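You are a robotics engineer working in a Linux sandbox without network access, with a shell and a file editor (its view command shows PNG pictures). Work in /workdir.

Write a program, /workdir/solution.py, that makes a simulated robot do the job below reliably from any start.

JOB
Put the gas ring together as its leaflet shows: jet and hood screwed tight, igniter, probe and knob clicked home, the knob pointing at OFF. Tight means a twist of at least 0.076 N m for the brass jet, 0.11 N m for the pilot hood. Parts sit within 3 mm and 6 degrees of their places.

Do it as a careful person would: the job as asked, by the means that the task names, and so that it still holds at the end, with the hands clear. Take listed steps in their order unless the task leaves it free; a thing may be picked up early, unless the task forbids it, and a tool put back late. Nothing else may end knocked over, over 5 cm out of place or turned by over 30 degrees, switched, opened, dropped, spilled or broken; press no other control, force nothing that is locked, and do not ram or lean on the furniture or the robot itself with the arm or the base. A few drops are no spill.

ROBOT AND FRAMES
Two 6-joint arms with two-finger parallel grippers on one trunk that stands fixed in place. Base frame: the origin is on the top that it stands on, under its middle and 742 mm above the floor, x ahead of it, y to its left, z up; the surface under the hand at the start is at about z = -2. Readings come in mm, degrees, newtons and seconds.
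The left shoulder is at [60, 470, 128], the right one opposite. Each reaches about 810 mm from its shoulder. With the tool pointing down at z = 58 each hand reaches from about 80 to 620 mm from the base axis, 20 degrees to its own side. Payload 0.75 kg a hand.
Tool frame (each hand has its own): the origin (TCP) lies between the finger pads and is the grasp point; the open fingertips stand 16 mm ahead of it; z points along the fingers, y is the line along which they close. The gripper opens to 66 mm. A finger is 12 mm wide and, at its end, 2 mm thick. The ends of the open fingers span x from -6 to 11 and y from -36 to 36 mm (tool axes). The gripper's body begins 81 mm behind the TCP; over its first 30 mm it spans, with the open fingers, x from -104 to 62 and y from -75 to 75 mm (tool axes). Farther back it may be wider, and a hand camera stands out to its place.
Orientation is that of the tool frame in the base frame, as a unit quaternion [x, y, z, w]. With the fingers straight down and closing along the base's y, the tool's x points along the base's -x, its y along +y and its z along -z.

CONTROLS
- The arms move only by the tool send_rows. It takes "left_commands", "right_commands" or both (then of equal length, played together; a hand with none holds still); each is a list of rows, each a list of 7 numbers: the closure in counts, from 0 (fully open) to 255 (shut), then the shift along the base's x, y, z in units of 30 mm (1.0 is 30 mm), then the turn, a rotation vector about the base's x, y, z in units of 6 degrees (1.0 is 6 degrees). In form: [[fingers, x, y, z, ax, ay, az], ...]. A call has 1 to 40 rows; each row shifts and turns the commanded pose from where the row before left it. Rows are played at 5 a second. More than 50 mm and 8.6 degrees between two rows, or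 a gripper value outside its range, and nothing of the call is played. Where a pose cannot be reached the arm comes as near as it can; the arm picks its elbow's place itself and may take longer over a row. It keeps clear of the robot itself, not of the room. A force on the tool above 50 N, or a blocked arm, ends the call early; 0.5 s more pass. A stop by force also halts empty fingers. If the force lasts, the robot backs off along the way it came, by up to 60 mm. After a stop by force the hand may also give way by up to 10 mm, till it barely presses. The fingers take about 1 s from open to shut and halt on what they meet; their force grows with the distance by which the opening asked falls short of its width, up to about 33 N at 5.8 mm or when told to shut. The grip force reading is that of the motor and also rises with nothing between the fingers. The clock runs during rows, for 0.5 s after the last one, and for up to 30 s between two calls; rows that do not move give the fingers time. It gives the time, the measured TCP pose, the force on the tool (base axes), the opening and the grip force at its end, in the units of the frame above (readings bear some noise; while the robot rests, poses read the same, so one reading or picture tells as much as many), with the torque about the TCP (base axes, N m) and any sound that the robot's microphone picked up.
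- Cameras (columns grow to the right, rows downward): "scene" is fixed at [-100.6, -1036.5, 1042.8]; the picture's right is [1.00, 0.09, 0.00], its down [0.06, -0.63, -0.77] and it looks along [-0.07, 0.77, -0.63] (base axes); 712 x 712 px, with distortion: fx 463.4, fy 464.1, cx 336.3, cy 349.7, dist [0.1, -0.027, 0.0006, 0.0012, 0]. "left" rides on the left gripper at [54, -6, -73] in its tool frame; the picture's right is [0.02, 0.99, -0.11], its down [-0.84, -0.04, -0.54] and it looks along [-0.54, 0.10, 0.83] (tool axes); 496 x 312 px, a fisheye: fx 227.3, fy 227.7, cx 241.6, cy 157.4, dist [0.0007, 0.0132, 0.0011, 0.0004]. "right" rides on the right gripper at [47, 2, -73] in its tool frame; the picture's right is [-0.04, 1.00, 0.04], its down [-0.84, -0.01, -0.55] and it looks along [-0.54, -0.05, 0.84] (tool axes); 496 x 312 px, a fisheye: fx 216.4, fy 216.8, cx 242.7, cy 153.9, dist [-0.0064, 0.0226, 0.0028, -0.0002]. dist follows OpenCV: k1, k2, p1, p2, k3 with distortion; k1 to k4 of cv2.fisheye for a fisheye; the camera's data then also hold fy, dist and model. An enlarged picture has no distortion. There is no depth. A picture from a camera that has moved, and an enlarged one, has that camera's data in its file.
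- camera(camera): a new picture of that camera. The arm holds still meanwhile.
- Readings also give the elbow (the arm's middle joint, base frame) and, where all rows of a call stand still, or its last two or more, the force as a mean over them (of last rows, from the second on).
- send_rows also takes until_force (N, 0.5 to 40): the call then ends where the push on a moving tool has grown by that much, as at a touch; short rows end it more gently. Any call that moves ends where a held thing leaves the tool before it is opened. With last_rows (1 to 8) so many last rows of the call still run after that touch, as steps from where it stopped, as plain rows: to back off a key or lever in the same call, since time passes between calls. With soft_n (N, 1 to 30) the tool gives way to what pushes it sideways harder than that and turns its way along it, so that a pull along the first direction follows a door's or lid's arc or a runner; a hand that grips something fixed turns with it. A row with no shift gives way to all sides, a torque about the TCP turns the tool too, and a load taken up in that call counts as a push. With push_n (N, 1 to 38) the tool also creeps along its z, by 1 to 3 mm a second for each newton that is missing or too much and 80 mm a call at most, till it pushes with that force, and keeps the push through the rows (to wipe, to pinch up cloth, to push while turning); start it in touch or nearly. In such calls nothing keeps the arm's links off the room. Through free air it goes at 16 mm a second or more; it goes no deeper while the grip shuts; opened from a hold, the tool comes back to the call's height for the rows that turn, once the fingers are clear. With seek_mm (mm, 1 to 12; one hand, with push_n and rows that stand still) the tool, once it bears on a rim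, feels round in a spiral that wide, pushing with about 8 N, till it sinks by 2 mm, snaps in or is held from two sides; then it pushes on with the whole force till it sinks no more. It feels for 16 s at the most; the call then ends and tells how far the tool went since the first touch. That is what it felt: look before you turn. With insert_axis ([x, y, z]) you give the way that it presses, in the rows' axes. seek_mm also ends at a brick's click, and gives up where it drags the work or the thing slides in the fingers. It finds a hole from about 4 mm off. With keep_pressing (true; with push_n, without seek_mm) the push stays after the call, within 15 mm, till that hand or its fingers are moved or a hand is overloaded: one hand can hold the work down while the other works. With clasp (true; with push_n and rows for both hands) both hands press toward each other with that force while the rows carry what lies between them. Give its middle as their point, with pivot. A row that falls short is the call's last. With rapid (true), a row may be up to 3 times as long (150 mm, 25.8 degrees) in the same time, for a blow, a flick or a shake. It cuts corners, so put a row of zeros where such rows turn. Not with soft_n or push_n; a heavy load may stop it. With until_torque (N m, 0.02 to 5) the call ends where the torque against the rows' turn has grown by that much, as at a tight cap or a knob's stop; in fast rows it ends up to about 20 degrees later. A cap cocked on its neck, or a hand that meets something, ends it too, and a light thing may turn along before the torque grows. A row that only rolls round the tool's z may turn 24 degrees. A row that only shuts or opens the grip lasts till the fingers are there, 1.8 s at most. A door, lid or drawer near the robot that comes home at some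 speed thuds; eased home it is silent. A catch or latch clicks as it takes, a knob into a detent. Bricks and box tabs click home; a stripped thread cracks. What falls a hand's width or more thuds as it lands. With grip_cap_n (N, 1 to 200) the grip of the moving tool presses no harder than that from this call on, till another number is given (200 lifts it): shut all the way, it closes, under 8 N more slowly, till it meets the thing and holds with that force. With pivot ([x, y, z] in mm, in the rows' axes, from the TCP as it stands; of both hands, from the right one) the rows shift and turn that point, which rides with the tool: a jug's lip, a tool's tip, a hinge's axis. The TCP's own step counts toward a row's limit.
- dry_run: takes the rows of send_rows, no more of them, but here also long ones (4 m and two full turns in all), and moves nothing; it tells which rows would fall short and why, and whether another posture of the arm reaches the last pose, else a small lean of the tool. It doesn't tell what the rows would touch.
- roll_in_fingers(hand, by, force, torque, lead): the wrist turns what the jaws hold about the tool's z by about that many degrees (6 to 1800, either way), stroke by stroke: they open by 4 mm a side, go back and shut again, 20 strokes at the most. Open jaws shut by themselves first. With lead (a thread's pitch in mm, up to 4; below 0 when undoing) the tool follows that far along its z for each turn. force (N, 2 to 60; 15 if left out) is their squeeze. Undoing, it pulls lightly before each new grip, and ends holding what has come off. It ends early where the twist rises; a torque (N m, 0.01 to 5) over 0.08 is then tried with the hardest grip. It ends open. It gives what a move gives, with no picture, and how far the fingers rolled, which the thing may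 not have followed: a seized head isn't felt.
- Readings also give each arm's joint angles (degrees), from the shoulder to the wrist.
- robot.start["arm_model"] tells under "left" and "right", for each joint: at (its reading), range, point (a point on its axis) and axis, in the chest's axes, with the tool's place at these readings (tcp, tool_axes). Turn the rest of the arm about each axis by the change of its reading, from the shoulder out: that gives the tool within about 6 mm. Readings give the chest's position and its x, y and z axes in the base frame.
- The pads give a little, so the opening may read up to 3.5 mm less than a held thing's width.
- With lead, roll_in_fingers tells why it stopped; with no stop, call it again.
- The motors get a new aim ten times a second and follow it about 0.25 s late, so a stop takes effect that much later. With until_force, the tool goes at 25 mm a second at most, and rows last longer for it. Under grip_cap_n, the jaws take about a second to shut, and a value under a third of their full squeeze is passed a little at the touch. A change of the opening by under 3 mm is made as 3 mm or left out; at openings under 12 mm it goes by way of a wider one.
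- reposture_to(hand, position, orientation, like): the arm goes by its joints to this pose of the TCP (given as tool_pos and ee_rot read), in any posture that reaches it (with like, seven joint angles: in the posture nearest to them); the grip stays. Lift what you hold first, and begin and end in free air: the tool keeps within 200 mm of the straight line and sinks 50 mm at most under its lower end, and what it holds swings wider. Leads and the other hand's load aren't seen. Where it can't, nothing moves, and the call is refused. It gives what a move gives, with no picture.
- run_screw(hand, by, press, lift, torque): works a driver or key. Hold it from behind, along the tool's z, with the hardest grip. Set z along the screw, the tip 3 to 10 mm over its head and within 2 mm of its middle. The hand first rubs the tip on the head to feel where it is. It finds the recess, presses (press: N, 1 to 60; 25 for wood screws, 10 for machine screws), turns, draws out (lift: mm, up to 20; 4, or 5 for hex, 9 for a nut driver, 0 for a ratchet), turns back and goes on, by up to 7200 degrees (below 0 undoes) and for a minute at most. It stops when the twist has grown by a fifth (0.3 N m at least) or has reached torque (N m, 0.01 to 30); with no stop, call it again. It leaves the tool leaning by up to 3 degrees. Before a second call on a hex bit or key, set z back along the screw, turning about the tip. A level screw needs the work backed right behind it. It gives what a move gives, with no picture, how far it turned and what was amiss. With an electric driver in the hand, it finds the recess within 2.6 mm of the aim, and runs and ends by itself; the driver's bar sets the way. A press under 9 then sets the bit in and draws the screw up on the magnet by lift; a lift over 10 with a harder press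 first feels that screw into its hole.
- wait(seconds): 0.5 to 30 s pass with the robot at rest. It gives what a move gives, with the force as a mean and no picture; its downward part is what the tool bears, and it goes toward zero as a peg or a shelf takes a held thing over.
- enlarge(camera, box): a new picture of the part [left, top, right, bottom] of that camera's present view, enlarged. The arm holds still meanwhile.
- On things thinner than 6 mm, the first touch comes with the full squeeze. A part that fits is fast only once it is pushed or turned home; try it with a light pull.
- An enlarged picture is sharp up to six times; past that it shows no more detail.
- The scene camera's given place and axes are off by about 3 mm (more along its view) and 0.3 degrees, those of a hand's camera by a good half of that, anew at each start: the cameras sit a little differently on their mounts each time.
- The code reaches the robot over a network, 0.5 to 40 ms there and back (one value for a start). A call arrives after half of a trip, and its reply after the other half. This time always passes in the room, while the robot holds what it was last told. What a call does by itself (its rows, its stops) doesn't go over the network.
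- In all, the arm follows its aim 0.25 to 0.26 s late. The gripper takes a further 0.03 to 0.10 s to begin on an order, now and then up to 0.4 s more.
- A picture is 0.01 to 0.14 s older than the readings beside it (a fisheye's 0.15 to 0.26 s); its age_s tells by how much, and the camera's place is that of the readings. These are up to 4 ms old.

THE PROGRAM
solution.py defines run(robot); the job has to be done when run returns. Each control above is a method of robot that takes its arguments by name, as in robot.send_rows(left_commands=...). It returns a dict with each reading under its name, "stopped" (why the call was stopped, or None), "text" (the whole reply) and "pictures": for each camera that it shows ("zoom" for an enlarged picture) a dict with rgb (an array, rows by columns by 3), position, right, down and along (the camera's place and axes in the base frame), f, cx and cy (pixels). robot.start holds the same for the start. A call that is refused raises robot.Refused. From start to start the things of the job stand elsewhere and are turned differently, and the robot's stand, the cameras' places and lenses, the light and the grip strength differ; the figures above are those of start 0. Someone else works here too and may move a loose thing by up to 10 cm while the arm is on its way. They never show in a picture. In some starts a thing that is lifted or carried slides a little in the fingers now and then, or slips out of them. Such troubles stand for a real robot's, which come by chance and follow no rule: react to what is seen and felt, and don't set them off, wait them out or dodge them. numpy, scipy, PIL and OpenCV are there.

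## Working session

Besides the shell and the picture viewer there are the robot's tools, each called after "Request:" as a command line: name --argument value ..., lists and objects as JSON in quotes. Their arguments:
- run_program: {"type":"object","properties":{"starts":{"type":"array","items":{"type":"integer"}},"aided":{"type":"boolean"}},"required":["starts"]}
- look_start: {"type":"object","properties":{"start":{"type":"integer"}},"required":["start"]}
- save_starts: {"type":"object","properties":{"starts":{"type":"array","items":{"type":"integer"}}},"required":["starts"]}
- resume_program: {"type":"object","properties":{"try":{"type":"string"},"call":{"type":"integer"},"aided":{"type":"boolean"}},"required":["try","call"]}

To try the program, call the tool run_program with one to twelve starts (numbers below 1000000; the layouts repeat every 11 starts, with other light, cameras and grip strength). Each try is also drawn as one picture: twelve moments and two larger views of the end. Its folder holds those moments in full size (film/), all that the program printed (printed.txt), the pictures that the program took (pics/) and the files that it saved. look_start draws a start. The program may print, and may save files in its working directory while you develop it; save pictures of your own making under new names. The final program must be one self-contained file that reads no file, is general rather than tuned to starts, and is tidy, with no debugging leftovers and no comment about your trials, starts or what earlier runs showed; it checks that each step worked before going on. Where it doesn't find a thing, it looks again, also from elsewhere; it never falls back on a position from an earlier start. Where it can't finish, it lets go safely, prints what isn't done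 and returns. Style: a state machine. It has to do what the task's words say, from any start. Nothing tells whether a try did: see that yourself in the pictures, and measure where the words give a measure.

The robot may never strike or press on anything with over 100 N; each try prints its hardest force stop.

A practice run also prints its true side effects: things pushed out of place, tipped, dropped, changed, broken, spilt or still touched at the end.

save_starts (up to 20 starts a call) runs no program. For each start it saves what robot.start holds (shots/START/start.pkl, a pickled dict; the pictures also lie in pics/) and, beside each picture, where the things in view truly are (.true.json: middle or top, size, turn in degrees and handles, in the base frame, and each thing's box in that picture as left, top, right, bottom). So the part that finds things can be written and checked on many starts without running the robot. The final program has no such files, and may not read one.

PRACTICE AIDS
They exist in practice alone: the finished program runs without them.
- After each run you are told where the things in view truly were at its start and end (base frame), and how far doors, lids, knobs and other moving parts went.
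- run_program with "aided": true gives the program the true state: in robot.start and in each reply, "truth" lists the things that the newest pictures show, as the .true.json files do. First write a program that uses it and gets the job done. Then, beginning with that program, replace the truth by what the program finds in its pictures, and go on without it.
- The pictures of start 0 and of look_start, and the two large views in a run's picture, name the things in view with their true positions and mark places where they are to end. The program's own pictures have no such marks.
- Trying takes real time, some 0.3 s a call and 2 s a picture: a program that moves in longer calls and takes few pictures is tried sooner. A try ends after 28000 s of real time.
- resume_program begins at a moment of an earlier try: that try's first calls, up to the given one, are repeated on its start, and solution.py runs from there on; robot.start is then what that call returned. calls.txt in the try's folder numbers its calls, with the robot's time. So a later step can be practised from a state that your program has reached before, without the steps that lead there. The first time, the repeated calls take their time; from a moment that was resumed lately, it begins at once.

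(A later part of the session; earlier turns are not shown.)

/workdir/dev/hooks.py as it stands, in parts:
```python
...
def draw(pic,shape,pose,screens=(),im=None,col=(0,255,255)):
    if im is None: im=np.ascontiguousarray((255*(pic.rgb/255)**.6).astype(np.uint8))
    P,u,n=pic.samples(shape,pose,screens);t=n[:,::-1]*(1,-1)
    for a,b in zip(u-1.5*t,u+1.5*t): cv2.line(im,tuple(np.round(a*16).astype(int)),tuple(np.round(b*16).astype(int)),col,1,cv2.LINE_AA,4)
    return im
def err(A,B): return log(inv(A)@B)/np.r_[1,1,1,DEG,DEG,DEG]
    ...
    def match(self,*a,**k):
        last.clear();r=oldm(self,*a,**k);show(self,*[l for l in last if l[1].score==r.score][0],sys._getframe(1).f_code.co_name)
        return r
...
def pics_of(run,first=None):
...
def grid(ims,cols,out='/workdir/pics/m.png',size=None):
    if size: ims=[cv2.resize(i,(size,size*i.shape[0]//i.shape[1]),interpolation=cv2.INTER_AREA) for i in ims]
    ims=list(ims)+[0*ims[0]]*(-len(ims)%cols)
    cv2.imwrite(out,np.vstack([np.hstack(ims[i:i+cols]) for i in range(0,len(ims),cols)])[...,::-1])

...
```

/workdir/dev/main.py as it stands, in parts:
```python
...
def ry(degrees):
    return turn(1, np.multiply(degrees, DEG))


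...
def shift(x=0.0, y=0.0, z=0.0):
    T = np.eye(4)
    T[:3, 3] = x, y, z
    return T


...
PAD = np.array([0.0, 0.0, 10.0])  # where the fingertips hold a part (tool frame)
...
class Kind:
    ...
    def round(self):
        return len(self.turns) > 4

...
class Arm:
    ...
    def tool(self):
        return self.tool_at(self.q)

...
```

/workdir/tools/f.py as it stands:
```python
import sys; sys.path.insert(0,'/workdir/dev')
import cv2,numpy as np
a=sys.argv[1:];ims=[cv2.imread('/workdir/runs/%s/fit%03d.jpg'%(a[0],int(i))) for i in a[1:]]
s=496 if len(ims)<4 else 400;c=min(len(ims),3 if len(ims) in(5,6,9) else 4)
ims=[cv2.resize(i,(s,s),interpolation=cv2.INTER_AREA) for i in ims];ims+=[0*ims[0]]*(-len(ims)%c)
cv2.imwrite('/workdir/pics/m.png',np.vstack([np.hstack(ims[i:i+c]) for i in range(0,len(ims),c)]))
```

```bash
cd /workdir && python3 tools/f.py 038_start40 168 169 170 171 172 173
```

```text
(no output)
```

View /workdir/pics/m.png

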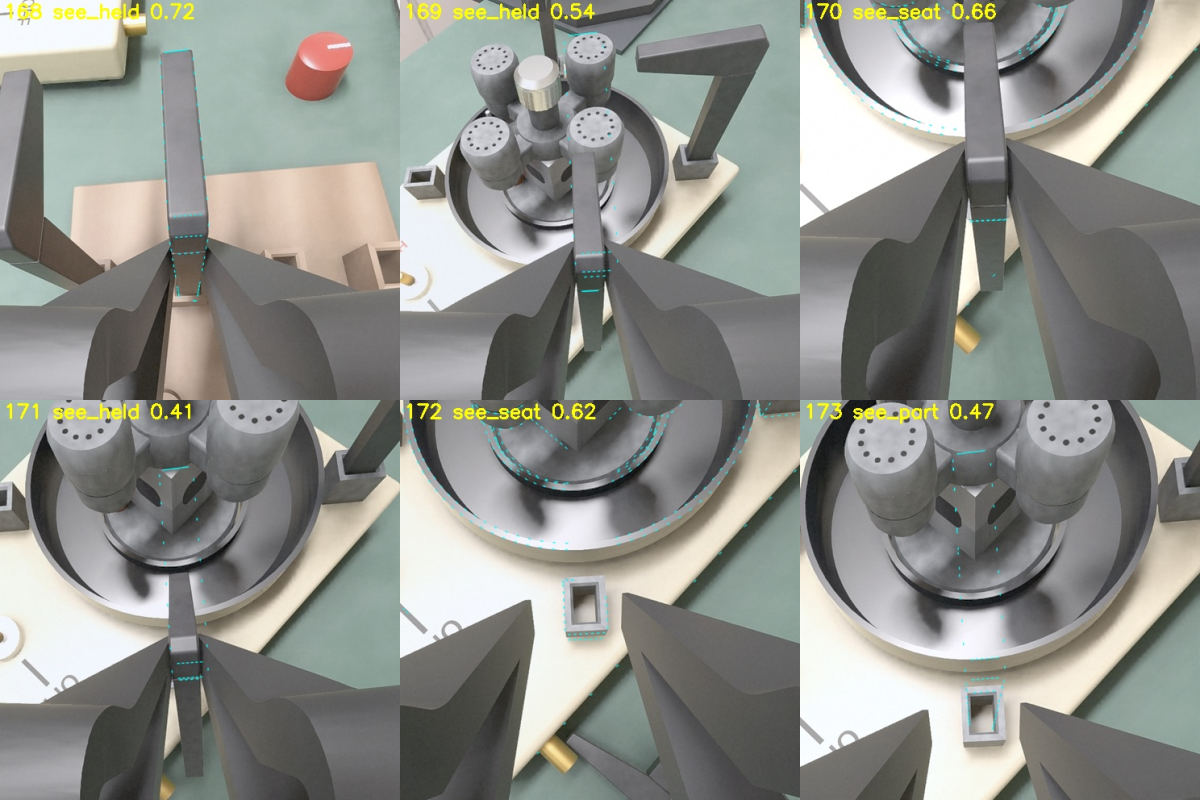

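```bash
cd /workdir && cat src/c_vision.py
```

```text
# ------------------------------------------------------------------ vision

# score: the share of a shape's visible edges that the picture bears out; samples: how many points those edges have.
Fit = namedtuple("Fit", "pose score samples information")
SCORE = attrgetter("score")


def spread(pose, shifts, degrees, frame=None):
    """Covariance, in a thing's own axes, of its errors along and about the axes of a frame (upright by default)."""
    T = inv(pose) @ (shift(*pose[:3, 3]) if frame is None else frame)
    A = np.kron(np.eye(2), T[:3, :3])
    A[:3, 3:] = np.cross(T[:3, 3], T[:3, :3].T).T
    A *= np.r_[shifts, np.multiply(degrees, DEG)]
    return A @ A.T


def camera_pose(data):
    T = shift(*data["position"])
    T[:3, :3] = Rotation.from_matrix(np.c_[data["right"], data["down"], data["along"]]).as_matrix()
    return T


class Picture:
    """An enlarged (pinhole) picture of a hand camera."""

    def __init__(self, data, arm):
        self.arm, self.camera_read = arm, camera_pose(data)
        self.f, self.centre = data["f"], np.array([data["cx"], data["cy"]])
        self.rgb = data["rgb"]
        self.fingers = finger_shape(arm.width)
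        self.update()

    def smooth(self):
        return cv2.GaussianBlur(self.rgb.astype(np.float32) + 25, (0, 0), 0.8)

    def update(self):
        """Take the camera's pose from the arm's present calibration."""
        arm = self.arm
        self.tool = arm.tool_at(solve(arm.shoulder, self.camera_read @ inv(arm.given_mount)))
        self.camera = self.tool @ arm.mount
        self.view = inv(self.camera)

    def project(self, points):
        X = apply(self.view, points)
        return self.f * X[..., :2] / np.maximum(X[..., 2:], 1e-3) + self.centre

    def shows(self, points, screens=()):
        """Which points lie in the picture and are hidden neither by the fingers nor by a (shape, pose) screen."""
        pixels = self.project(points)
        shown = (pixels > 3).all(1) & (pixels < np.array(self.rgb.shape[1::-1]) - 4).all(1)
        for shape, pose in [(self.fingers, self.tool), *screens]:
            back = inv(pose)
            shown[shown] = ~shape.hides((back @ self.camera)[:3, 3], apply(back, points[shown]), 0.4)
        return shown

    def samples(self, shape, pose, screens=()):
        """The visible edge points of a shape, their pixels and their normals in the picture."""
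        eye = (inv(pose) @ self.camera)[:3, 3]
        points, directions, seen = shape.outline(eye)
        pixels = self.project(apply(pose, points))
        tangents = self.project(apply(pose, points + 0.01 * directions)) - pixels
        length = norm(tangents, axis=1)
        seen &= length * norm(points - eye, axis=1) > 0.002 * self.f
        seen[seen] = ~shape.hides(eye, points[seen], -0.08)
        seen[seen] = self.shows(apply(pose, points[seen]), screens)
        return points[seen], pixels[seen], tangents[seen, ::-1] * (-1, 1) / length[seen, None]

    def edges_near(self, pixels, normals, reach):
        """Offsets and strengths of the picture's edges along each normal."""
        steps = np.arange(-reach - 2, reach + 3)
        smooth, colour = self.smooth(), 0
        for aside in range(-2, 3):
            at = (pixels + aside * normals[:, ::-1] * (1, -1))[:, None] + steps[:, None] * normals[:, None]
            colour += cv2.remap(smooth, at.astype(np.float32), None, cv2.INTER_LINEAR, borderMode=cv2.BORDER_REPLICATE)
        contrast = norm(np.log(colour[:, 3:-1] / colour[:, 1:-3]), axis=2)
        slope = norm(colour[:, 2:] - colour[:, :-2], axis=2)
        a, b, c = slope[:, :-2], slope[:, 1:-1], slope[:, 2:]
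        peak = (b > a) & (b >= c) & (contrast > 0.05)
        offsets = steps[2:-2] + np.where(peak, 0.5 * (a - c) / np.minimum(a - 2 * b + c, -1e-9), 0)
        return offsets, peak * contrast ** 2 / (contrast ** 2 + 0.15 ** 2)

    def fit(self, shape, prior, covariance, start=None, screens=(), reach=12):
        """Draw a shape's edges onto the picture's, by soft matches that are narrowed step by step."""
        pose, pull = prior if start is None else start, inv(covariance)
        stages = ((reach, reach / np.array([2, 2, 3, 3, 4])), (6, (2.5, 2, 1.5, 1.5, 1.2)), (3, (1, 0.9, 0.8, 0.8)))
        for span, sigmas in stages:
            points, pixels, normals = self.samples(shape, pose, screens)
            if len(points) < 8:
                return Fit(prior, 0.0, 0, pull)
            offsets, strength = self.edges_near(pixels, normals, span)
            for sigma in sigmas:
                gaps = offsets - ((self.project(apply(pose, points)) - pixels) * normals).sum(1, keepdims=True)
                match = strength * np.exp(-0.5 * (gaps / sigma) ** 2)
                total = match.sum(1) + 1e-9
                weight = total / (total + 0.15)
                T = self.view @ pose
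                X = apply(T, points)
                slope = (np.c_[normals, -(normals * X[:, :2]).sum(1) / X[:, 2]] * self.f / X[:, 2:]) @ T[:3, :3]
                J = np.c_[slope, np.cross(points, slope)] / sigma
                information = J.T @ (J * weight[:, None]) + pull
                push = J.T @ (weight * (match * gaps).sum(1) / total / sigma) - pull @ log(inv(prior) @ pose)
                pose = pose @ exp(np.linalg.solve(information, push))
        return Fit(pose, weight.sum() / (len(weight) + 4), len(weight), information)

    CELL = 3

    @cached_property
    def edge_maps(self):
        """Coarse maps of edge strength for twelve directions."""
        gx, gy = (cv2.Sobel(np.log(self.smooth()), cv2.CV_32F, i, 1 - i) / 4 for i in (1, 0))
        a, b, power = (gx * gx - gy * gy).sum(2), 2 * (gx * gy).sum(2), (gx * gx + gy * gy).sum(2) + 1e-9
        maps = []
        for k in np.arange(12, dtype=np.float32) * np.pi / 6:
            edge = np.maximum((a * np.cos(k) + b * np.sin(k)) / power, 0) ** 3 * power / (power + 0.12 ** 2)
            edge = cv2.dilate(edge, np.ones((self.CELL, self.CELL)))[::self.CELL, ::self.CELL]
            maps.append(cv2.GaussianBlur(edge, (0, 0), 0.7))
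        return np.array(maps)

    @cached_property
    def tints(self):
        """Coarse maps of log(red / green), log(blue / green) and log(green)."""
        levels = np.log(cv2.GaussianBlur(self.rgb.astype(np.float32) + 10, (0, 0), 1.3))[::self.CELL, ::self.CELL]
        return np.dstack([levels[..., ::2] - levels[..., 1:2], levels[..., 1]])

    def cells(self, points):
        """Rows and columns of points in the coarse maps."""
        pixels = np.clip(np.round(self.project(points) / self.CELL), 0, np.array(self.tints.shape[1::-1]) - 1).astype(int)
        return pixels[..., 1], pixels[..., 0]

    def beside(self, hulls):
        """A coarse map of where neither one of these solids nor the picture's border is."""
        mask = np.zeros(self.tints.shape[:2], np.uint8)
        mask[1:-1, 1:-1] = 1
        for hull in hulls:
            corners = np.clip(self.project(hull) / self.CELL, -9000, 9000)
            if apply(self.view, hull)[:, 2].min() > 0:
                cv2.fillConvexPoly(mask, cv2.convexHull(corners.astype(np.int32)), 0)
        return mask > 0

    @cached_property
    def clear(self):
        return self.beside([apply(self.tool, hull[:12]) for hull in self.fingers.hulls])

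    def coloured(self, colour, cells=...):
        tints = self.tints[cells] - self.arm.table_tint
        return ((tints > colour[0]) & (tints < colour[1])).all(-1) & self.clear[cells]

    def share(self, colour, points):
        """How many of the points (..., n, 3) have that colour."""
        return self.coloured(colour, self.cells(points)).mean(-1)

    def halo(self, points, margin=4.0):
        """Points just outside the outline that these points have in the picture."""
        ray = points.mean(0) - self.camera[:3, 3]
        ways = np.cross(ray, circle(1, 0, 14) @ self.camera[:3, :3].T)
        ways /= norm(ways, axis=1, keepdims=True)
        return points[(points @ ways.T).argmax(0)] + margin * ways

    def vote(self, shape, pose, shifts, screens=()):
        """The best of these shifts of a shape by its outline: (score, pose)."""
        points, _, normals = self.samples(shape, shift(*shifts.mean(0)) @ pose, screens)
        some = slice(None, None, len(points) // 150 + 1)
        directions = np.round(np.arctan2(normals[some, 1], normals[some, 0]) * 12 / np.pi).astype(int) % 12
        at = self.cells(apply(pose, points[some]) + shifts[:, None])
        votes = (self.edge_maps[directions, *at] * self.clear[at]).sum(1) / (len(directions) + 10)
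        return votes.max(), shift(*shifts[votes.argmax()]) @ pose

    def search(self, shape, poses, reach_mm, screens=()):
        """Slide a shape's outlines over the picture; gives (score, pose) for each pose, the best first."""
        r = min(int(reach_mm * self.f / norm((poses[0] - self.camera)[:3, 3]) / self.CELL) + 1, 90)
        maps = np.pad(self.edge_maps, ((0, 0), (r, r + 1), (r, r + 1)))
        found = []
        for pose in poses:
            _, pixels, normals = self.samples(shape, pose, screens)
            votes = np.zeros((2 * r + 1, 2 * r + 1), np.float32)
            directions = np.round(np.arctan2(normals[:, 1], normals[:, 0]) * 12 / np.pi).astype(int) % 12
            for (x, y), k in zip(np.round(pixels / self.CELL).astype(int), directions):
                votes += maps[k, y:y + 2 * r + 1, x:x + 2 * r + 1]
            step = (np.array(np.unravel_index(votes.argmax(), votes.shape))[::-1] - r) * self.CELL
            depth = apply(self.view @ pose, [shape.middle])[0, 2]
            found.append((votes.max() / (len(pixels) + 10), shift(*self.camera[:3, :2] @ step * depth / self.f) @ pose))
        return sorted(found, key=lambda item: -item[0])

    def match(self, kind, guesses, reach_mm, shifts, degrees, frame=None, screens=()):
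        """The best fit of a part near some guesses, of which the first is the likeliest."""
        poses = [guess @ spin for guess in guesses for spin in kind.spins]
        first = self.search(kind.marked, poses[:len(kind.spins)], reach_mm, screens)[:2]
        others = self.search(kind.marked, poses[len(kind.spins):], reach_mm, screens)[:3] if len(guesses) > 1 else []
        fits = []
        for k, (_, start) in enumerate(first + others):
            prior = min(poses, key=lambda pose: norm((pose - start)[:, :3]) + abs((self.view @ (pose - start))[2, 3]))
            fit = self.fit(kind.marked, prior, spread(prior, shifts, degrees, frame), start, screens, 9)
            fits.append((fit.score + 0.03 * (k < len(first)), fit))
        best = max(fits, key=lambda item: item[0])[1]
        if kind.round:
            spin = inv(best.pose) @ guesses[0]
            best = best._replace(pose=best.pose @ turn(2, np.arctan2(spin[1, 0] - spin[0, 1], spin[0, 0] + spin[1, 1])))
        return best

    def likeness(self, points, other, moved, play):
        """How well the edges at some points agree with those that another picture has within play of the moved points."""
        steps = np.arange(-play, play + 0.1, 0.5)
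        a = np.sqrt(self.edge_maps[:, *self.cells(points[None])])
        b = np.sqrt(other.edge_maps[:, *other.cells(moved + box(steps, steps, (0,))[:, None])])
        a, b = a - a.mean(0), b - b.mean(0)
        return ((a * b).sum((0, 2)) / (norm(a) * norm(b, axis=(0, 2)) + 1e-9)).max()

    def detail(self, points):
        """Pixels per mm on some points; 0 where the picture does not show them."""
        X = apply(self.view, points).mean(0)
        return (self.clear[self.cells(points)].mean() > 0.7) * self.f / np.sqrt(norm(X) * abs(X[2]))


def table_tint(pictures):
    """The table is the greenest large thing in view."""
    tints = np.vstack([picture.tints[picture.clear] for picture in pictures])
    rough = np.median(tints[tints[:, 0] < np.percentile(tints[:, 0], 20)], axis=0)
    return np.median(tints[abs(tints - rough)[:, :2].max(1) < 0.06], axis=0)


def best_pictures(pictures, points, count):
    """The pictures that show some points best, each from another place."""
    rays = [picture.camera[:3, 3] - points.mean(0) for picture in pictures]
    merits = [picture.detail(points) * np.sqrt(abs(ray[2]) / norm(ray)) for picture, ray in zip(pictures, rays)]
    chosen = []
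    for i in np.argsort(merits)[::-1]:
        if merits[i] > max(0.5, 0.45 * max(merits)) and all(norm(rays[i] - rays[k]) > 20 for k in chosen):
            chosen.append(i)
    return [pictures[i] for i in chosen[:count]]


def locate(picture, shape, guess, reach_mm):
    """Fit a large shape whose pose is known only roughly."""
    poses = [guess @ rz(a) @ shift(z=z) for a in range(-9, 10, 3) for z in (-14, 0, 14)]
    starts = [pose for _, pose in picture.search(shape, poses, reach_mm)[:3]]
    for _ in range(2):
        best = max((picture.fit(shape, T, spread(T, [20] * 3, [8] * 3)) for T in starts), key=SCORE)
        starts = [best.pose]
    return best


def find_body(shape, pictures):
    """The best fit of the body, a bright cream box on the green table, in pictures of uncalibrated cameras."""
    deck = box(np.linspace(-86, 152, 8), (-86, -48, 48, 86), (DECK,))
    around = np.vstack([box((-120, 185), (-85, -30, 30, 85), (15,)), box((-85, -25, 32, 90, 150), (-120, 120), (15,))])
    headings, guesses = rz(range(0, 180, 10)), []
    for picture in pictures:
        grid = box(range(40, 620, 15), picture.tool[1, 3] + np.arange(-450, 451, 15), (0,))
        merits = np.array([sum(picture.share(colour, apply(T, points) + grid[:, None])
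                               for colour, points in ((CREAM, deck), (BRIGHT, deck), (TABLE, around))) for T in headings])
        for _ in range(2):
            i, k = np.unravel_index(merits.argmax(), merits.shape)
            guesses.append((merits.max(), picture, shift(*grid[k]) @ headings[i]))
            merits[:, norm(grid - grid[k], axis=1) < 70] = 0
    best = Fit(WORLD, 0.0, 0, None)
    for _, picture, pose in sorted(guesses, key=lambda guess: -guess[0])[:12]:
        middle = pose @ shift(32.6)
        fit = max((locate(picture, shape, T, 50) for T in middle @ rz([-10, 10, 170, 190]) @ shift(-32.6)), key=SCORE)
        fit = max((locate(picture, shape, T, 8) for T in fit.pose @ rz([0, 90, 180, 270])), key=SCORE)
        near = norm((fit.pose - picture.camera)[:3, 3]) < 520 and fit.pose[2, 2] > 0.97
        print("   guess", np.array([_, fit.score, near]), fit.pose[:3, 3])  #DBG
        best = max(best, fit, key=SCORE) if near else best
        if best.score > 0.68:
            break
    return best


PATCH = box(range(-24, 24, 2), range(-24, 24, 2), (0,))


def candidates(kind, pictures, patches, attitudes, grounds, tinted):
    """Places on some patches with the colour and outline of a part: (votes, pose, picture), the best first.

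    tinted is the share of the part that may be off its colour, as metal is where it mirrors the table.
    """
    hits = []
    for patch in patches:
        for picture in best_pictures(pictures, patch + PATCH[::35] + kind.shape.middle * UP, 3):
            if not picture.share(kind.colour, apply(shift(*patch) @ attitudes[0], kind.core) + PATCH[::5, None]).any():
                continue
            for pose in shift(*patch) @ attitudes:
                shifts = PATCH[picture.share(kind.colour, apply(pose, kind.core) + PATCH[:, None]) + tinted > 0.85]
                halos = picture.halo(apply(pose, kind.shape.corners)) + shifts[:, None]
                shifts = shifts[sum(picture.share(colour, halos) for colour in grounds) > 0.25]
                if len(shifts):
                    hits.append((*picture.vote(kind.shape, pose, shifts), picture))
    return sorted(hits, key=lambda hit: -hit[0])


def confirm(kind, pose, pictures, grounds, tinted, screens):
    """Try a part's pose on those pictures in which nothing hides it; gives their scores and a better pose."""
    scores = []
    for picture in pictures:
        if picture.shows(apply(pose, kind.core), screens).mean() < 0.6:
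            continue
        start = picture.search(kind.shape, [pose], 5, screens)[0][1]
        fit = picture.fit(kind.shape, pose, spread(pose, (5, 5, 0.5), (0.5, 0.5, 5)), start, screens, 6)
        pose = fit.pose if fit.score > 0.4 else pose
        halo = picture.halo(apply(fit.pose, kind.shape.corners))
        scores.append(fit.score * min(1, tinted + picture.share(kind.colour, apply(fit.pose, kind.core)))
                      * min(1, 0.55 + 0.6 * sum(picture.share(colour, halo) for colour in grounds)))
    return scores, pose


def detect(kind, pictures, patches, attitudes, grounds, tinted, screens, tries):
    """Look for a kind of part that lies on surfaces of some colours; gives (score, pose) for each place."""
    found, tried = [], []
    for _, pose, picture in candidates(kind, pictures, patches, attitudes, grounds, tinted):
        fresh = sum(norm(pose[:3, 3] - other) < 14 for other in tried) < 2
        if len(found) < tries and fresh and picture.shows(apply(pose, kind.core), screens).mean() > 0.6:
            tried.append(pose[:3, 3])
            views = [picture, *best_pictures(pictures, apply(pose, kind.shape.corners), 3)[::-1]]
            scores, pose = confirm(kind, pose, views, grounds, tinted, screens)
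            found.append((sum(scores) / max(len(scores), 2.2), pose))
    return found


def hunt(kind, pictures, places, known):
    """Find by its colour alone a large dark part that lies in any way at one of many places: (score, pose).

    A swarm of poses is narrowed down to the one that best fills a patch of that colour beside the known solids.
    """
    charts = []
    for picture in pictures:
        wooden = (picture.tints - picture.arm.table_tint) @ (1, -1, 0) > 0.37
        dark = ndimage.binary_dilation(picture.coloured(kind.colour) & ~wooden)
        charts.append((2 * dark.astype(np.int8) - 1) * (picture.clear & picture.beside(known)))

    def evidence(points):
        votes = np.array([chart[picture.cells(points)] for chart, picture in zip(charts, pictures)])
        return np.where(points[..., 2] > places[:, 2].min() - 8, votes.sum(0) / (abs(votes).sum(0) + 1), -1)

    rng = np.random.default_rng(0)
    inside = np.vstack([rng.dirichlet([0.1] * len(hull), 24) @ hull for hull in kind.shape.hulls])
    outside = (inside[::4, None] + box((-14, 14), (-12, 12), (-14, 14))).reshape(-1, 3)
    centres = rng.choice(places[np.argsort(evidence(places))[-3000:]], 40000)
    turns = Rotation.random(len(centres), rng)
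    for step in 14 * 0.85 ** np.arange(16):
        poses = np.tile(WORLD, (len(centres), 1, 1))
        poses[:, :3, :3], poses[:, :3, 3] = turns.as_matrix(), centres - turns.apply(inside.mean(0))
        scores = evidence(apply(poses, inside)).mean(1) - np.maximum(evidence(apply(poses, outside)), 0).mean(1)
        best = np.argsort(scores)[-200:].repeat(20)
        centres = rng.normal(centres[best], step / 2)
        turns = Rotation.from_rotvec(rng.normal(0, step / 25, centres.shape)) * turns[best]
    return scores.max(), poses[scores.argmax()]


def settle(kind, guess, pictures, screens):
    """Find from near pictures how a part lies at about the place of a guess, level or leaning: (score, pose)."""
    place = np.r_[apply(guess, [kind.shape.middle])[0, :2], apply(guess, kind.shape.corners)[:, 2].min()]
    rests = kind.rests + [guess] * all(rest[2, :3] @ guess[2, :3] < 0.95 for rest in kind.rests)
    leans = [exp([0, 0, 0, *axis]) for ring in range(1 + int(kind.shape.radius / 25))
             for axis in circle(15 * DEG * ring, 0, max(6 * ring, 1))]
    options = []
    for rest, first in itertools.product(rests, range(len(pictures))):
        poses = (np.array(leans)[:, None] @ kind.attitudes(rest)).reshape(-1, 4, 4)
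        poses[:, :3, 3] += place - apply(poses, kind.shape.corners).min(1) * UP
        for _, pose in pictures[first].search(kind.shape, poses, 16, screens)[:2]:
            record = []
            for k in range(2 * len(pictures)):
                fit = pictures[(first + k) % len(pictures)].match(kind, [pose], 9 - k, [6 - k] * 3, [8 - k] * 3, screens=screens)
                jump = norm(apply(fit.pose - pose, kind.core), axis=1).mean()  # small where the pictures agree
                record.append((fit.score / (1 + (jump / 6) ** 3), fit.samples))
                pose = fit.pose if fit.score > 0.3 else pose
            scores, samples = np.transpose(record[len(pictures):])
            options.append(((scores - 0.35) @ samples, scores @ samples / (samples.sum() + 10), pose))
    return max(options, key=lambda option: option[0])[1:]
```

```bash
cd /workdir && cat src/b_models.py
```

```text
# ------------------------------------------------------------------ shapes

def circle(radius, z, n, centre=(0, 0)):
    a = np.arange(n) * 2 * np.pi / n
    return np.c_[centre[0] + radius * np.cos(a), centre[1] + radius * np.sin(a), z + 0 * a]


def rectangle(a, b, z):
    return np.array([[a, b, z], [-a, b, z], [-a, -b, z], [a, -b, z]], float)


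def box(xs, ys, zs):
    return np.array(list(itertools.product(xs, ys, zs)), float)


class Shape:
    """A rigid thing: samples of its edges and round outlines, and its convex solids."""

    def __init__(self, *hulls):
        self.edges = np.zeros((0, 6))  # point, direction
        self.limbs = np.zeros((0, 9))  # centre, axis, radius, taper, side
        self.hulls = list(hulls)

    def line(self, a, b, n):
        step = np.subtract(b, a)
        t = (np.arange(n)[:, None] + 0.7) / (n + 0.4)
        self.edges = np.vstack([self.edges, np.c_[a + t * step, 0 * t + step / norm(step)]])

    def loop(self, corners, n):
        for a, b in zip(corners, np.roll(corners, -1, 0)):
            self.line(a, b, n)

    def ring(self, radius, z, n, centre=(0, 0)):
        self.edges = np.vstack([self.edges, np.c_[circle(radius, z, n, centre), np.cross(UP, circle(1, 0, n))]])

    def rod(self, a, b, r0, r1, n):
        step = np.subtract(b, a)
        for t, side in itertools.product((np.arange(n) + 0.5) / max(n, 1), (-1, 1)):
            limb = [*(a + t * step), *(step / norm(step)), r0 + t * (r1 - r0), (r1 - r0) / norm(step), side]
            self.limbs = np.vstack([self.limbs, limb])

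    def lathe(self, profile, n, centre=(0, 0)):
        slopes = np.arctan2(*np.diff(profile, axis=0).T)
        for (radius, z), bend in zip(profile, [1, *abs(np.diff(slopes)), 1]):
            if bend > 23 * DEG:  # a gentler one shows no edge
                self.ring(radius, z, n, centre)
        for (r0, z0), (r1, z1) in zip(profile, profile[1:]):
            self.rod((*centre, z0), (*centre, z1), r0, r1, int((z1 - z0) / 2.6))
        self.hulls.append(np.vstack([circle(radius, z, 20, centre) for radius, z in profile]))

    def prism(self, low, high, n, m):
        self.loop(low, n)
        self.loop(high, n)
        for a, b in zip(low, high):
            self.line(a, b, m)
        self.hulls.append(np.vstack([low, high]))

    def join(self, other, T):
        """Add another shape, carried (and perhaps scaled) by T."""
        scale = norm(T[:3, 0])
        R = T[:3, :3].T / scale
        e, m = other.edges, other.limbs
        self.edges = np.vstack([self.edges, np.c_[apply(T, e[:, :3]), e[:, 3:] @ R]])
        self.limbs = np.vstack([self.limbs, np.c_[apply(T, m[:, :3]), m[:, 3:6] @ R, m[:, 6] * scale, m[:, 7:]]])
        self.hulls += [apply(T, hull) for hull in other.hulls]
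        return self

    def scaled(self, scale):
        return Shape().join(self, np.diag([scale, scale, scale, 1]))

    @cached_property
    def planes(self):
        return [np.unique(np.round(ConvexHull(hull).equations, 5), axis=0) for hull in self.hulls]

    @cached_property
    def corners(self):
        return np.vstack(self.hulls)

    @cached_property
    def middle(self):
        return (self.corners.min(0) + self.corners.max(0)) / 2

    @cached_property
    def radius(self):
        return norm(self.corners - self.middle, axis=1).max()

    def skin(self, spacing):
        """Points on the surface, about that far apart."""
        points = [self.corners]
        for hull in self.hulls:
            for triangle in hull[ConvexHull(hull).simplices]:
                n = int(2 * np.ptp(triangle, axis=0).max() / spacing) + 1
                points.append(np.array([(i, j, n - i - j) for i in range(n + 1) for j in range(n + 1 - i)]) @ triangle / n)
        points = np.vstack(points)
        return points[np.unique(np.round(points / spacing), axis=0, return_index=True)[1]]

    def outline(self, eye):
        """Points and directions of all edges as seen from the eye, and which of them exist."""
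        centre, axis, radius, taper, side = np.split(self.limbs, [3, 6, 7, 8], axis=1)
        height = ((eye - centre) * axis).sum(1, keepdims=True)
        out = eye - centre - height * axis
        distance = norm(out, axis=1, keepdims=True) + 1e-9
        c = np.clip((radius + taper * height) / distance, -1, 1)
        normal = (c * out + side * np.sqrt(1 - c * c) * np.cross(axis, out)) / distance
        return (np.vstack([self.edges[:, :3], centre + radius * normal]),
                np.vstack([self.edges[:, 3:], axis + taper * normal]),
                np.r_[np.ones(len(self.edges), bool), abs(c[:, 0]) < 0.9])

    def holds(self, points, grow):
        return np.any([(points @ planes[:, :3].T + planes[:, 3] < grow).all(1) for planes in self.planes], axis=0)

    def hides(self, eye, points, grow):
        hidden = np.zeros(len(points), bool)
        for planes in self.planes:
            slope = (points - eye) @ planes[:, :3].T + 1e-9
            t = (grow - planes[:, :3] @ eye - planes[:, 3]) / slope
            hidden |= np.where(slope < 0, t, 0).max(1, initial=0) < np.where(slope > 0, t, 1).min(1, initial=1)
        return hidden


# The gas ring at its nominal size.  Each thing's origin is the middle of its
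# foot; the body's is on the burner's axis, with x toward the knob.
DECK = 32.0
BUSH = 21.97
SPINDLE = (128.07, -18.71)
PEG = 38.45
SOCKETS = [rz(a) @ shift(100, 0, DECK) for a in (45, 135, 225, 315)]


def body_shape():
    s = Shape()
    s.lathe([(40.25, 0), (40.25, 3.6), (38.37, 5.7)], 48)
    s.prism(rectangle(11.96, 11.96, 5.7), rectangle(11.96, 11.96, 13.13), 6, 1)
    s.loop(rectangle(10.82, 10.82, 14.78), 6)
    s.hulls.append(np.vstack([rectangle(11.96, 11.96, 13.13), rectangle(10.82, 10.82, 14.78)]))
    s.lathe([(3.58, 14.78), (3.58, 21.5), (2.6, 22.27)], 8)
    for x in (-BUSH, BUSH):
        s.lathe([(6.71, 5.7), (6.71, 14.96)], 20, (x, -BUSH))
        s.ring(4.29, 14.96, 10, (x, -BUSH))
    for socket in shift(z=-DECK) @ SOCKETS:
        s.prism(apply(socket, rectangle(11.65, 8.85, 0)), apply(socket, rectangle(11.65, 8.85, 16.75)), 7, 5)
    s.lathe([(13.03, 0), (13.03, 3.64)], 32, SPINDLE)
    s.lathe([(3.68, 3.64), (3.68, 14.5), (2.58, 15.55)], 8, SPINDLE)
    for x in (-1.43, 1.43):
        s.line((SPINDLE[0] + x, 0.46, 0), (SPINDLE[0] + x, 21.84, 0), 8)
    rim = rectangle(126.15, 93.4, -4.5) + (32.65, 0, 0)
    for a, b in zip(rim, np.roll(rim, -1, 0)):
        s.rod(a, b, 4.5, 4.5, 14)
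    s.hulls.append(np.vstack([rim + 4.49 * UP, box((-98, 163.3), (-97.9, 97.9), (-4.5, -DECK))]))
    return Shape().join(s, shift(z=DECK))


def turned_shape(bore, *profile):
    s = Shape()
    s.lathe(profile, 32)
    s.ring(bore, 0, 32)
    return s


def knob_mark():
    s = Shape()
    for y in (-1.45, 1.45):
        s.line((4, y, 21.85), (15.8, y, 21.85), 10)
    return s


def head_holes():
    s = Shape()
    for centre in circle(8.1, 0, 12)[:, :2]:
        s.ring(0.88, 18.05, 6, centre)
    return s


def pin_shape():
    s = Shape()
    s.lathe([(3.0, 0), (3.0, 6.43)], 12)
    s.lathe([(5.8, 6.43), (5.8, 38.1), (3.8, 42.2)], 20)
    s.lathe([(1.88, 42.2), (1.14, 53.5)], 8)
    return s


def collar_shape():
    s = Shape()
    s.prism(rectangle(16.82, 16.82, 0), rectangle(16.82, 16.82, 37.2), 10, 8)
    for z in (0, 37.2):
        s.loop(rectangle(13.67, 13.67, z), 8)
    return s


def dish_shape():
    s = Shape()
    for radius, z, n in ((77.43, 22.4, 90), (74.58, 22.4, 90), (43.89, 9.53, 60), (40.96, 9.53, 60)):
        s.ring(radius, z, n)
    wall = box((74.8, 77.4), (0,), (1, 22.3))
    floor = np.array([(41.5, 0, 0), (41.5, 0, 6), (75, 0, 10), (75, 0, 1)])
    for section, a in itertools.product((wall, floor), range(0, 360, 20)):
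        s.hulls.append(np.vstack(apply(rz([a, a + 20]), section)))
    return s


def cross_shape():
    s = Shape(box((-12, 12), (-12, 12), (0, 5.8)))
    for T in rz([0, 90, 180, 270]):
        s.lathe([(12.6, 8.9), (12.6, 16.74)], 20, PEG * T[:2, 0])
        s.lathe([(7.37, 16.74), (7.37, 23.67), (6.09, 25.26)], 16, PEG * T[:2, 0])
        s.hulls.append(apply(T, box((16, 28), (-6, 6), (6, 16.3))))
        for y, z in itertools.product((-6, 6), (6, 16.3)):
            s.line(*apply(T, [(16.5, y, z), (27, y, z)]), 3)
    s.lathe([(17.6, 5.8), (17.6, 15.0), (15.2, 17.2)], 32)
    s.lathe([(8.3, 17.2), (8.3, 36.3)], 16)
    s.lathe([(2.7, 36.3), (2.7, 41.6), (1.77, 42.6)], 8)
    return s


def support_shape():
    s = Shape()
    s.prism(rectangle(7.45, 4.54, 0), rectangle(7.45, 4.54, 72.7), 0, 12)
    s.loop(rectangle(7.45, 4.54, 0), 10)
    side = np.array([(7.45, 0, 72.7), (7.45, 0, 83.5), (3.95, 0, 87), (-48.7, 0, 87), (-48.7, 0, 81.1), (-7.45, 0, 72.7)])
    faces = [side + (0, y, 0) for y in (-4.54, 4.54)]
    for k, (along, across) in enumerate(((2, 4), (1, 6), (9, 6), (2, 10), (8, 6))):
        for face in faces:
            s.line(face[k], face[k + 1], along)
        s.line(side[k] - (0, 3.6, 0), side[k] + (0, 3.6, 0), across)
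    s.hulls.append(np.vstack(faces))
    return s


FINGER = np.vstack([box((-6, 11), (0, 2.5), (16,)), box((-11, 15), (1, 10), (0,)),
                    box((-27, 30), (3.8, 29), (-45,)), box((-20, 20), (5.3, 32), (-69,))])
PALM = Shape(box((-18, 20), (-78, 78), (-69, -95)), box((-118, -35), (-26, 26), (-92, -137)),
             box((-36, 30), (-30, 30), (-95, -230)), box((20, 70), (-22, 22), (-60, -100)))


def finger_shape(opening):
    return Shape(*[(FINGER + (0, opening / 2, 0)) * (1, side, 1) for side in (-1, 1)])


@cache
def hand_skin(opening):
    """Points on the hand, set forward by a margin."""
    return np.vstack([finger_shape(opening).skin(5) + UP, PALM.skin(11) + 6 * UP])


# ---------------------------------------------------------- kinds of parts

PAD = np.array([0.0, 0.0, 10.0])  # where the fingertips hold a part (tool frame)
TILTS = range(-50, 51, 10)


def pinch(point, heading, tilt):
    """The tool's pose on a part; a tilt above 0 lifts the camera's side."""
    return shift(*point) @ rz(heading) @ ry(tilt) @ DOWN @ shift(*-PAD)


def tip_drop(tilt):
    """How high the pads must be for the fingertips to clear the surface."""
    return 2 + np.max(apply(ry(tilt), FINGER[:4] - PAD)[:, 2])


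def lying_grasps(z, heading, width, depth, cost=4):
    """Grasps of a part that lies on its side; a corner of the fingertips goes that far past its axis."""
    grasps = []
    for tilt in (-140, -130, -90, -50, -40, 40, 50, 90, 130, 140):
        grasp, side = pinch((0, 0, z), 0, tilt), -np.sign(tilt)
        excess = np.max(side * apply(grasp, FINGER[:4])[:, 0]) - depth
        grasps.append((rz(heading) @ shift(-side * max(excess, 0)) @ grasp, width, cost))
    return grasps


def round_grasps(width, height, least=0.0, headings=(0,)):
    """Grasps across a low part, from above, from below and from the side: (pose, width, cost)."""
    grasps = []
    for heading, tilt in itertools.product(headings, TILTS):
        z = max(least, tip_drop(tilt))
        grasps.append((pinch((0, 0, z), heading, tilt), width, 0))
        grasps.append((pinch((0, 0, height - z), heading, tilt + 180), width, 1))
    return grasps + [grasp for heading in headings for grasp in lying_grasps(0.7 * height, heading, width, width / 2 - 2)]


def pin_grasps():
    upright = [(pinch((0, 0, z), 0, tilt), 11.6, cost) for tilt in TILTS for z, cost in ((22, 0), (30, 0.5))]
    return upright + [grasp for z in (11, 19, 27, 34) for grasp in lying_grasps(z, 0, 11.6, 4.4, 4 + abs(z - 25) / 4)]


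def support_grasps():
    """Low grasps from which the camera sees the foot cost least."""
    shape, foot, grasps = support_shape(), box((-7.45, 7.45), (0,), (0,)), []
    for heading, tilt, (z, cost) in itertools.product((0, 180), TILTS, ((48, 0), (58, 1), (70, 2.5))):
        eyes = apply(pinch((0, 0, z), heading, [tilt - 8, tilt, tilt + 8]), [(50, 0, -73)])[:, 0]
        blind = sum(shape.hides(eye, foot, -0.1).all() for eye in eyes)
        grasps.append((pinch((0, 0, z), heading, tilt), 9.1, cost + 2.5 * blind))
    for heading, (z, cost) in itertools.product((90, 270), ((46, 4), (60, 5), (28, 8), (10, 12))):
        grasps += lying_grasps(z, heading, 14.9, 3.3, cost)
    for heading, tilt, point in itertools.product((0, 180), range(0, 360, 30), ((0, 0, 10), (0, 0, 48), (0, 0, 80), (-35, 0, 83))):
        grasps.append((pinch(point, heading, tilt), 9.1, 24))
    return grasps


# Ranges of log(red / green), log(blue / green) and log(green), less those of the table.
TABLE = (-0.09, -0.08, -1.2), (0.075, 0.075, 0.8)
CREAM = (0.15, -0.42, -0.8), (0.68, 0.1, 2)  # the body's enamel and the wooden rack
BRIGHT = (-0.05, -0.5, 0.25), (0.7, 0.35, 2)  # the enamel, also where it is overexposed
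BRASS = (0.1, -2, -0.7), (0.75, -0.2, 2)
COPPER = (0.4, -2, -1.6), (2, -0.12, 0.4)
RED = (0.65, -0.6, -2), (3, 0.6, 1)


def grey(darkest, brightest):
    return (0.06, -0.16, darkest), (0.45, 0.4, brightest)


class Kind:
    """A sort of part.

    opening: of the jaws on the way to it.  depth: how far it slides on after
    the first touch.  hover: the height over its seat from which it is let down.
    proud: how high it may stand before it is fastened.  catch: from how far aside
    its chamfer leads it in.  wiggle: the degrees by which it is twisted where it
    sticks.  folds: its symmetry about z.  rests: the ways it can lie.
    marks: fine edges, tried at each spin.
    """

    def __init__(self, scale, name, shape, colour, grasps, opening, depth, hover,
                 proud=0, catch=3, wiggle=3, folds=24, rests=(0, 180, 90), marks=Shape(), spins=(0,)):
        self.name, self.colour, self.opening, self.catch, self.wiggle = name, colour, opening, catch, wiggle
        self.shape = shape.scaled(scale)
        self.marked = shape.scaled(scale).join(marks.scaled(scale), WORLD)
        self.depth, self.hover, self.proud = depth * scale, hover * scale, proud * scale
        self.entered = 0.6 * self.proud + 0.4 * self.depth  # lower than this over its seat, it has found its way in
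        self.turns, self.spins = rz(np.arange(folds) * 360 / folds), rz(spins)
        self.grasps, self.widths, self.costs = (np.array(column, float) for column in zip(*grasps))
        self.grasps[:, :3, 3] += (scale - 1) * apply(self.grasps, [PAD])[:, 0]
        self.widths *= scale
        self.rests = [shift(z=-apply(R, self.shape.corners)[:, 2].min()) @ R for R in rx(rests)]
        self.skin = self.shape.skin(6)
        core = np.vstack([0.4 * hull.mean(0) + 0.6 * hull for hull in self.shape.hulls if np.ptp(hull[:, 0]) > 8 * scale])
        self.core = core[np.linspace(0, len(core) - 1, 14).astype(int)]

    @property
    def round(self):
        return len(self.turns) > 4

    def attitudes(self, rest, step=10):
        """The headings of a way of lying that give different outlines."""
        span = 360 if abs(rest[2, 2]) < 0.9 else 1 if self.round or len(self.spins) > 1 else 360 // len(self.turns)
        return rz(range(0, span, step)) @ shift(*-apply(rest, [self.shape.middle])[0, :2]) @ rest

    def nearest(self, pose, other):
        """Of the poses that look like pose, the one that is turned least from the other."""
        alike = pose @ self.turns
        return alike[(alike[:, :3, 0] @ other[:3, 0]).argmax()]


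def make_kinds(scale):
    kind = partial(Kind, scale)
    pin = dict(shape=pin_shape(), grasps=pin_grasps(), opening=25, depth=7.4, hover=22, proud=2.5, wiggle=15, rests=(0, 90))
    kinds = [
        kind("jet", turned_shape(4.75, (8.3, 0), (8.8, 1.3), (8.8, 12.7), (6.14, 15.1)), BRASS, round_grasps(17.6, 15.1, 9.5),
             opening=36, depth=7.5, hover=22, proud=4.5),
        kind("igniter", colour=grey(-0.1, 2), **pin),
        kind("probe", colour=COPPER, **pin),
        kind("collar", collar_shape(), ((0.02, -0.16, -3), (0.45, 0.4, 0.7)), round_grasps(33.6, 37.2, 30),
             opening=52, depth=9.1, hover=66, catch=1, folds=4, rests=(0, 90)),
        kind("dish", dish_shape(), grey(-3, 0.4), [(pinch((0, y, 19.5), 0, t), 2.9, 0) for y in (-76, 76) for t in (-10, 0, 10)],
             opening=18, depth=5.7, hover=76, rests=(0,)),
        kind("cross", cross_shape(), ((0.09, -2, -1), (0.6, 0.4, 0.7)),
             [(pinch((0, 0, 26 + abs(t) / 12), 45, t), 16.6, 0) for t in TILTS],
             opening=32, depth=5.8, hover=30, folds=4, rests=(0,)),
        kind("head", turned_shape(9, (12.6, 0), (14.15, 4.2), (14.15, 14.7), (12.23, 17.8)), grey(-0.9, 0.6),
             round_grasps(28.2, 17.8, 9), opening=44, depth=8.5, hover=23, marks=head_holes(), spins=range(-15, 15, 5)),
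        kind("hood", turned_shape(3.85, (11.05, 0), (11.05, 11.15), (8.42, 13.8)), grey(-0.3, 2), round_grasps(22.1, 13.8, 8.7),
             opening=38, depth=10, hover=25, proud=3.8),
        kind("support", support_shape(), grey(-3, 0.05), support_grasps(),
             opening=25, depth=16.7, hover=31, folds=1, rests=(0, 90, -90)),
        kind("knob", turned_shape(5.1, (17.7, 0), (16.28, 19.6)), RED, round_grasps(34.2, 21, 11, range(0, 360, 15)),
             opening=52, depth=11.9, hover=26, proud=7, folds=1, marks=knob_mark(), spins=range(0, 360, 3)),
    ]
    return {kind.name: kind for kind in kinds}
```

```bash
cd /workdir && cat > dev/t26.py <<'E'
import sys; sys.path.insert(0,'/workdir/dev')
from hooks import *
ims=[];keep=[]
for n,state,job,p in pics_of('038_start40'):
    if 1583<=n<=1640:
        g=job.grasp if job.grasp is not None else job.move.intent
        kind=job.part.kind;pads=p.tool@shift(*PAD);res=[]
        for sw in range(-60,61,3):
            for sl in (0,5,10,15):
                gs=[shift(z=-sl)@pads@ry(sw)@shift(*-PAD)@inv(g)]
                f=p.match(kind,gs,8,(2,.7,1),(.6,2.5,.6),pads);res.append((f.score,sw,sl,f))
        res.sort(key=lambda r:-r[0])
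        print(n,state)
        for r in res[:4]: print('   ',round(r[0],2),r[1],r[2],r[3].samples,err(inv(r[3].pose)@pads,g@shift(*PAD)))
        ims.append(cv2.resize(draw(p,kind.shape,res[0][3].pose),(500,500)))
    if n>1640: break
grid(ims,4)
E
time python3 dev/t26.py; sed -n 1600,1640p runs/038_start40/calls.txt | tr '\n' ';'
```

```text
1585 take
    0.73 6 10 71 [ 0.37  0.14  6.36  0.45  3.32 -0.01]
    0.72 6 5 63 [-1.07  0.52  4.06  0.45  6.52 -0.48]
    0.72 0 5 77 [ 0.4  -0.03  3.48  0.61  1.75  0.15]
    0.72 3 5 77 [ 0.4  -0.03  3.47  0.61  1.76  0.15]
1586 lift
    0.68 0 0 50 [-0.57  0.1   0.8  -0.03 -0.2  -0.04]
    0.6 3 10 38 [-5.5   0.08  6.94 -0.62  3.7   0.53]
    0.59 0 5 43 [ 0.82  0.19  0.86 -0.24  2.09 -0.07]
    0.57 0 15 43 [-8.1   0.18  8.44 -0.45  1.15 -0.05]
1601 lift
    0.65 15 5 32 [-4.37 -0.28  3.72 -0.27 14.68 -0.18]
    0.64 3 10 34 [-13.98   0.19   6.81  -0.24   4.29   0.35]
    0.61 6 10 33 [-13.37   0.63   6.68  -0.02   5.04   0.42]
    0.56 15 10 32 [-6.55 -0.82  7.03 -0.25 14.66 -0.38]
1606 seat
    0.58 -18 15 83 [-19.23   0.03   8.41  -0.19 -18.72  -0.23]
    0.57 -15 15 85 [-17.03   0.03   5.29  -0.   -17.62  -0.3 ]
    0.56 9 15 57 [-7.1   0.39 10.11 -0.85 10.22  0.97]
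    0.54 18 5 47 [ 0.54  0.71  6.49 -0.35 18.01  0.79]
1609 seat
    0.68 15 15 38 [-3.26  0.26 14.1  -0.37 18.15  0.78]
    0.56 12 10 38 [-4.92 -1.36  7.79  0.38 10.55 -1.2 ]
    0.56 9 15 39 [-8.75  0.33 13.51 -0.7  10.12  1.  ]
    0.54 -6 15 85 [-21.78   0.06   6.6   -0.63 -15.1    0.03]
1639 seat
    0.62 -48 5 63 [ -3.15   0.29   1.49  -0.47 -49.71  -1.31]
    0.62 -48 0 63 [ -2.84   0.29   0.22  -0.43 -48.35  -1.31]
    0.59 -45 0 63 [ -2.83   0.48   0.19  -0.26 -48.33  -1.03]
    0.58 -51 5 54 [ -3.26   0.31   1.89  -0.43 -50.19  -1.28]
1600 1623.1 s wait;1601 1623.1 s enlarge;1602 1626.4 s send_rows;1603 1627.3 s send_rows;1604 1628.5 s send_rows;1605 1629.5 s wait;1606 1629.6 s enlarge;1607 1630.9 s send_rows;1608 1632.0 s wait;1609 1632.0 s enlarge;1610 1633.2 s send_rows;1611 1634.0 s send_rows;1612 1634.7 s send_rows;1613 1635.5 s send_rows;1614 1636.2 s send_rows;1615 1637.0 s send_rows;1616 1637.7 s send_rows;1617 1638.5 s send_rows;1618 1639.2 s send_rows;1619 1640.0 s send_rows;1620 1640.8 s send_rows;1621 1641.5 s send_rows;1622 1642.2 s send_rows;1623 1643.0 s send_rows;1624 1643.8 s send_rows;1625 1644.5 s send_rows;1626 1645.2 s send_rows;1627 1646.0 s send_rows;1628 1646.8 s send_rows;1629 1648.9 s send_rows;1630 1649.7 s send_rows;1631 1650.4 s send_rows;1632 1651.1 s send_rows;1633 1652.0 s send_rows;1634 1652.7 s send_rows;1635 1653.5 s send_rows;1636 1654.2 s send_rows;1637 1655.0 s send_rows;1638 1656.0 s wait;1639 1656.1 s enlarge;1640 1657.2 s send_rows;
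real	0m10.590s
user	0m9.270s
sys	0m0.914s
```

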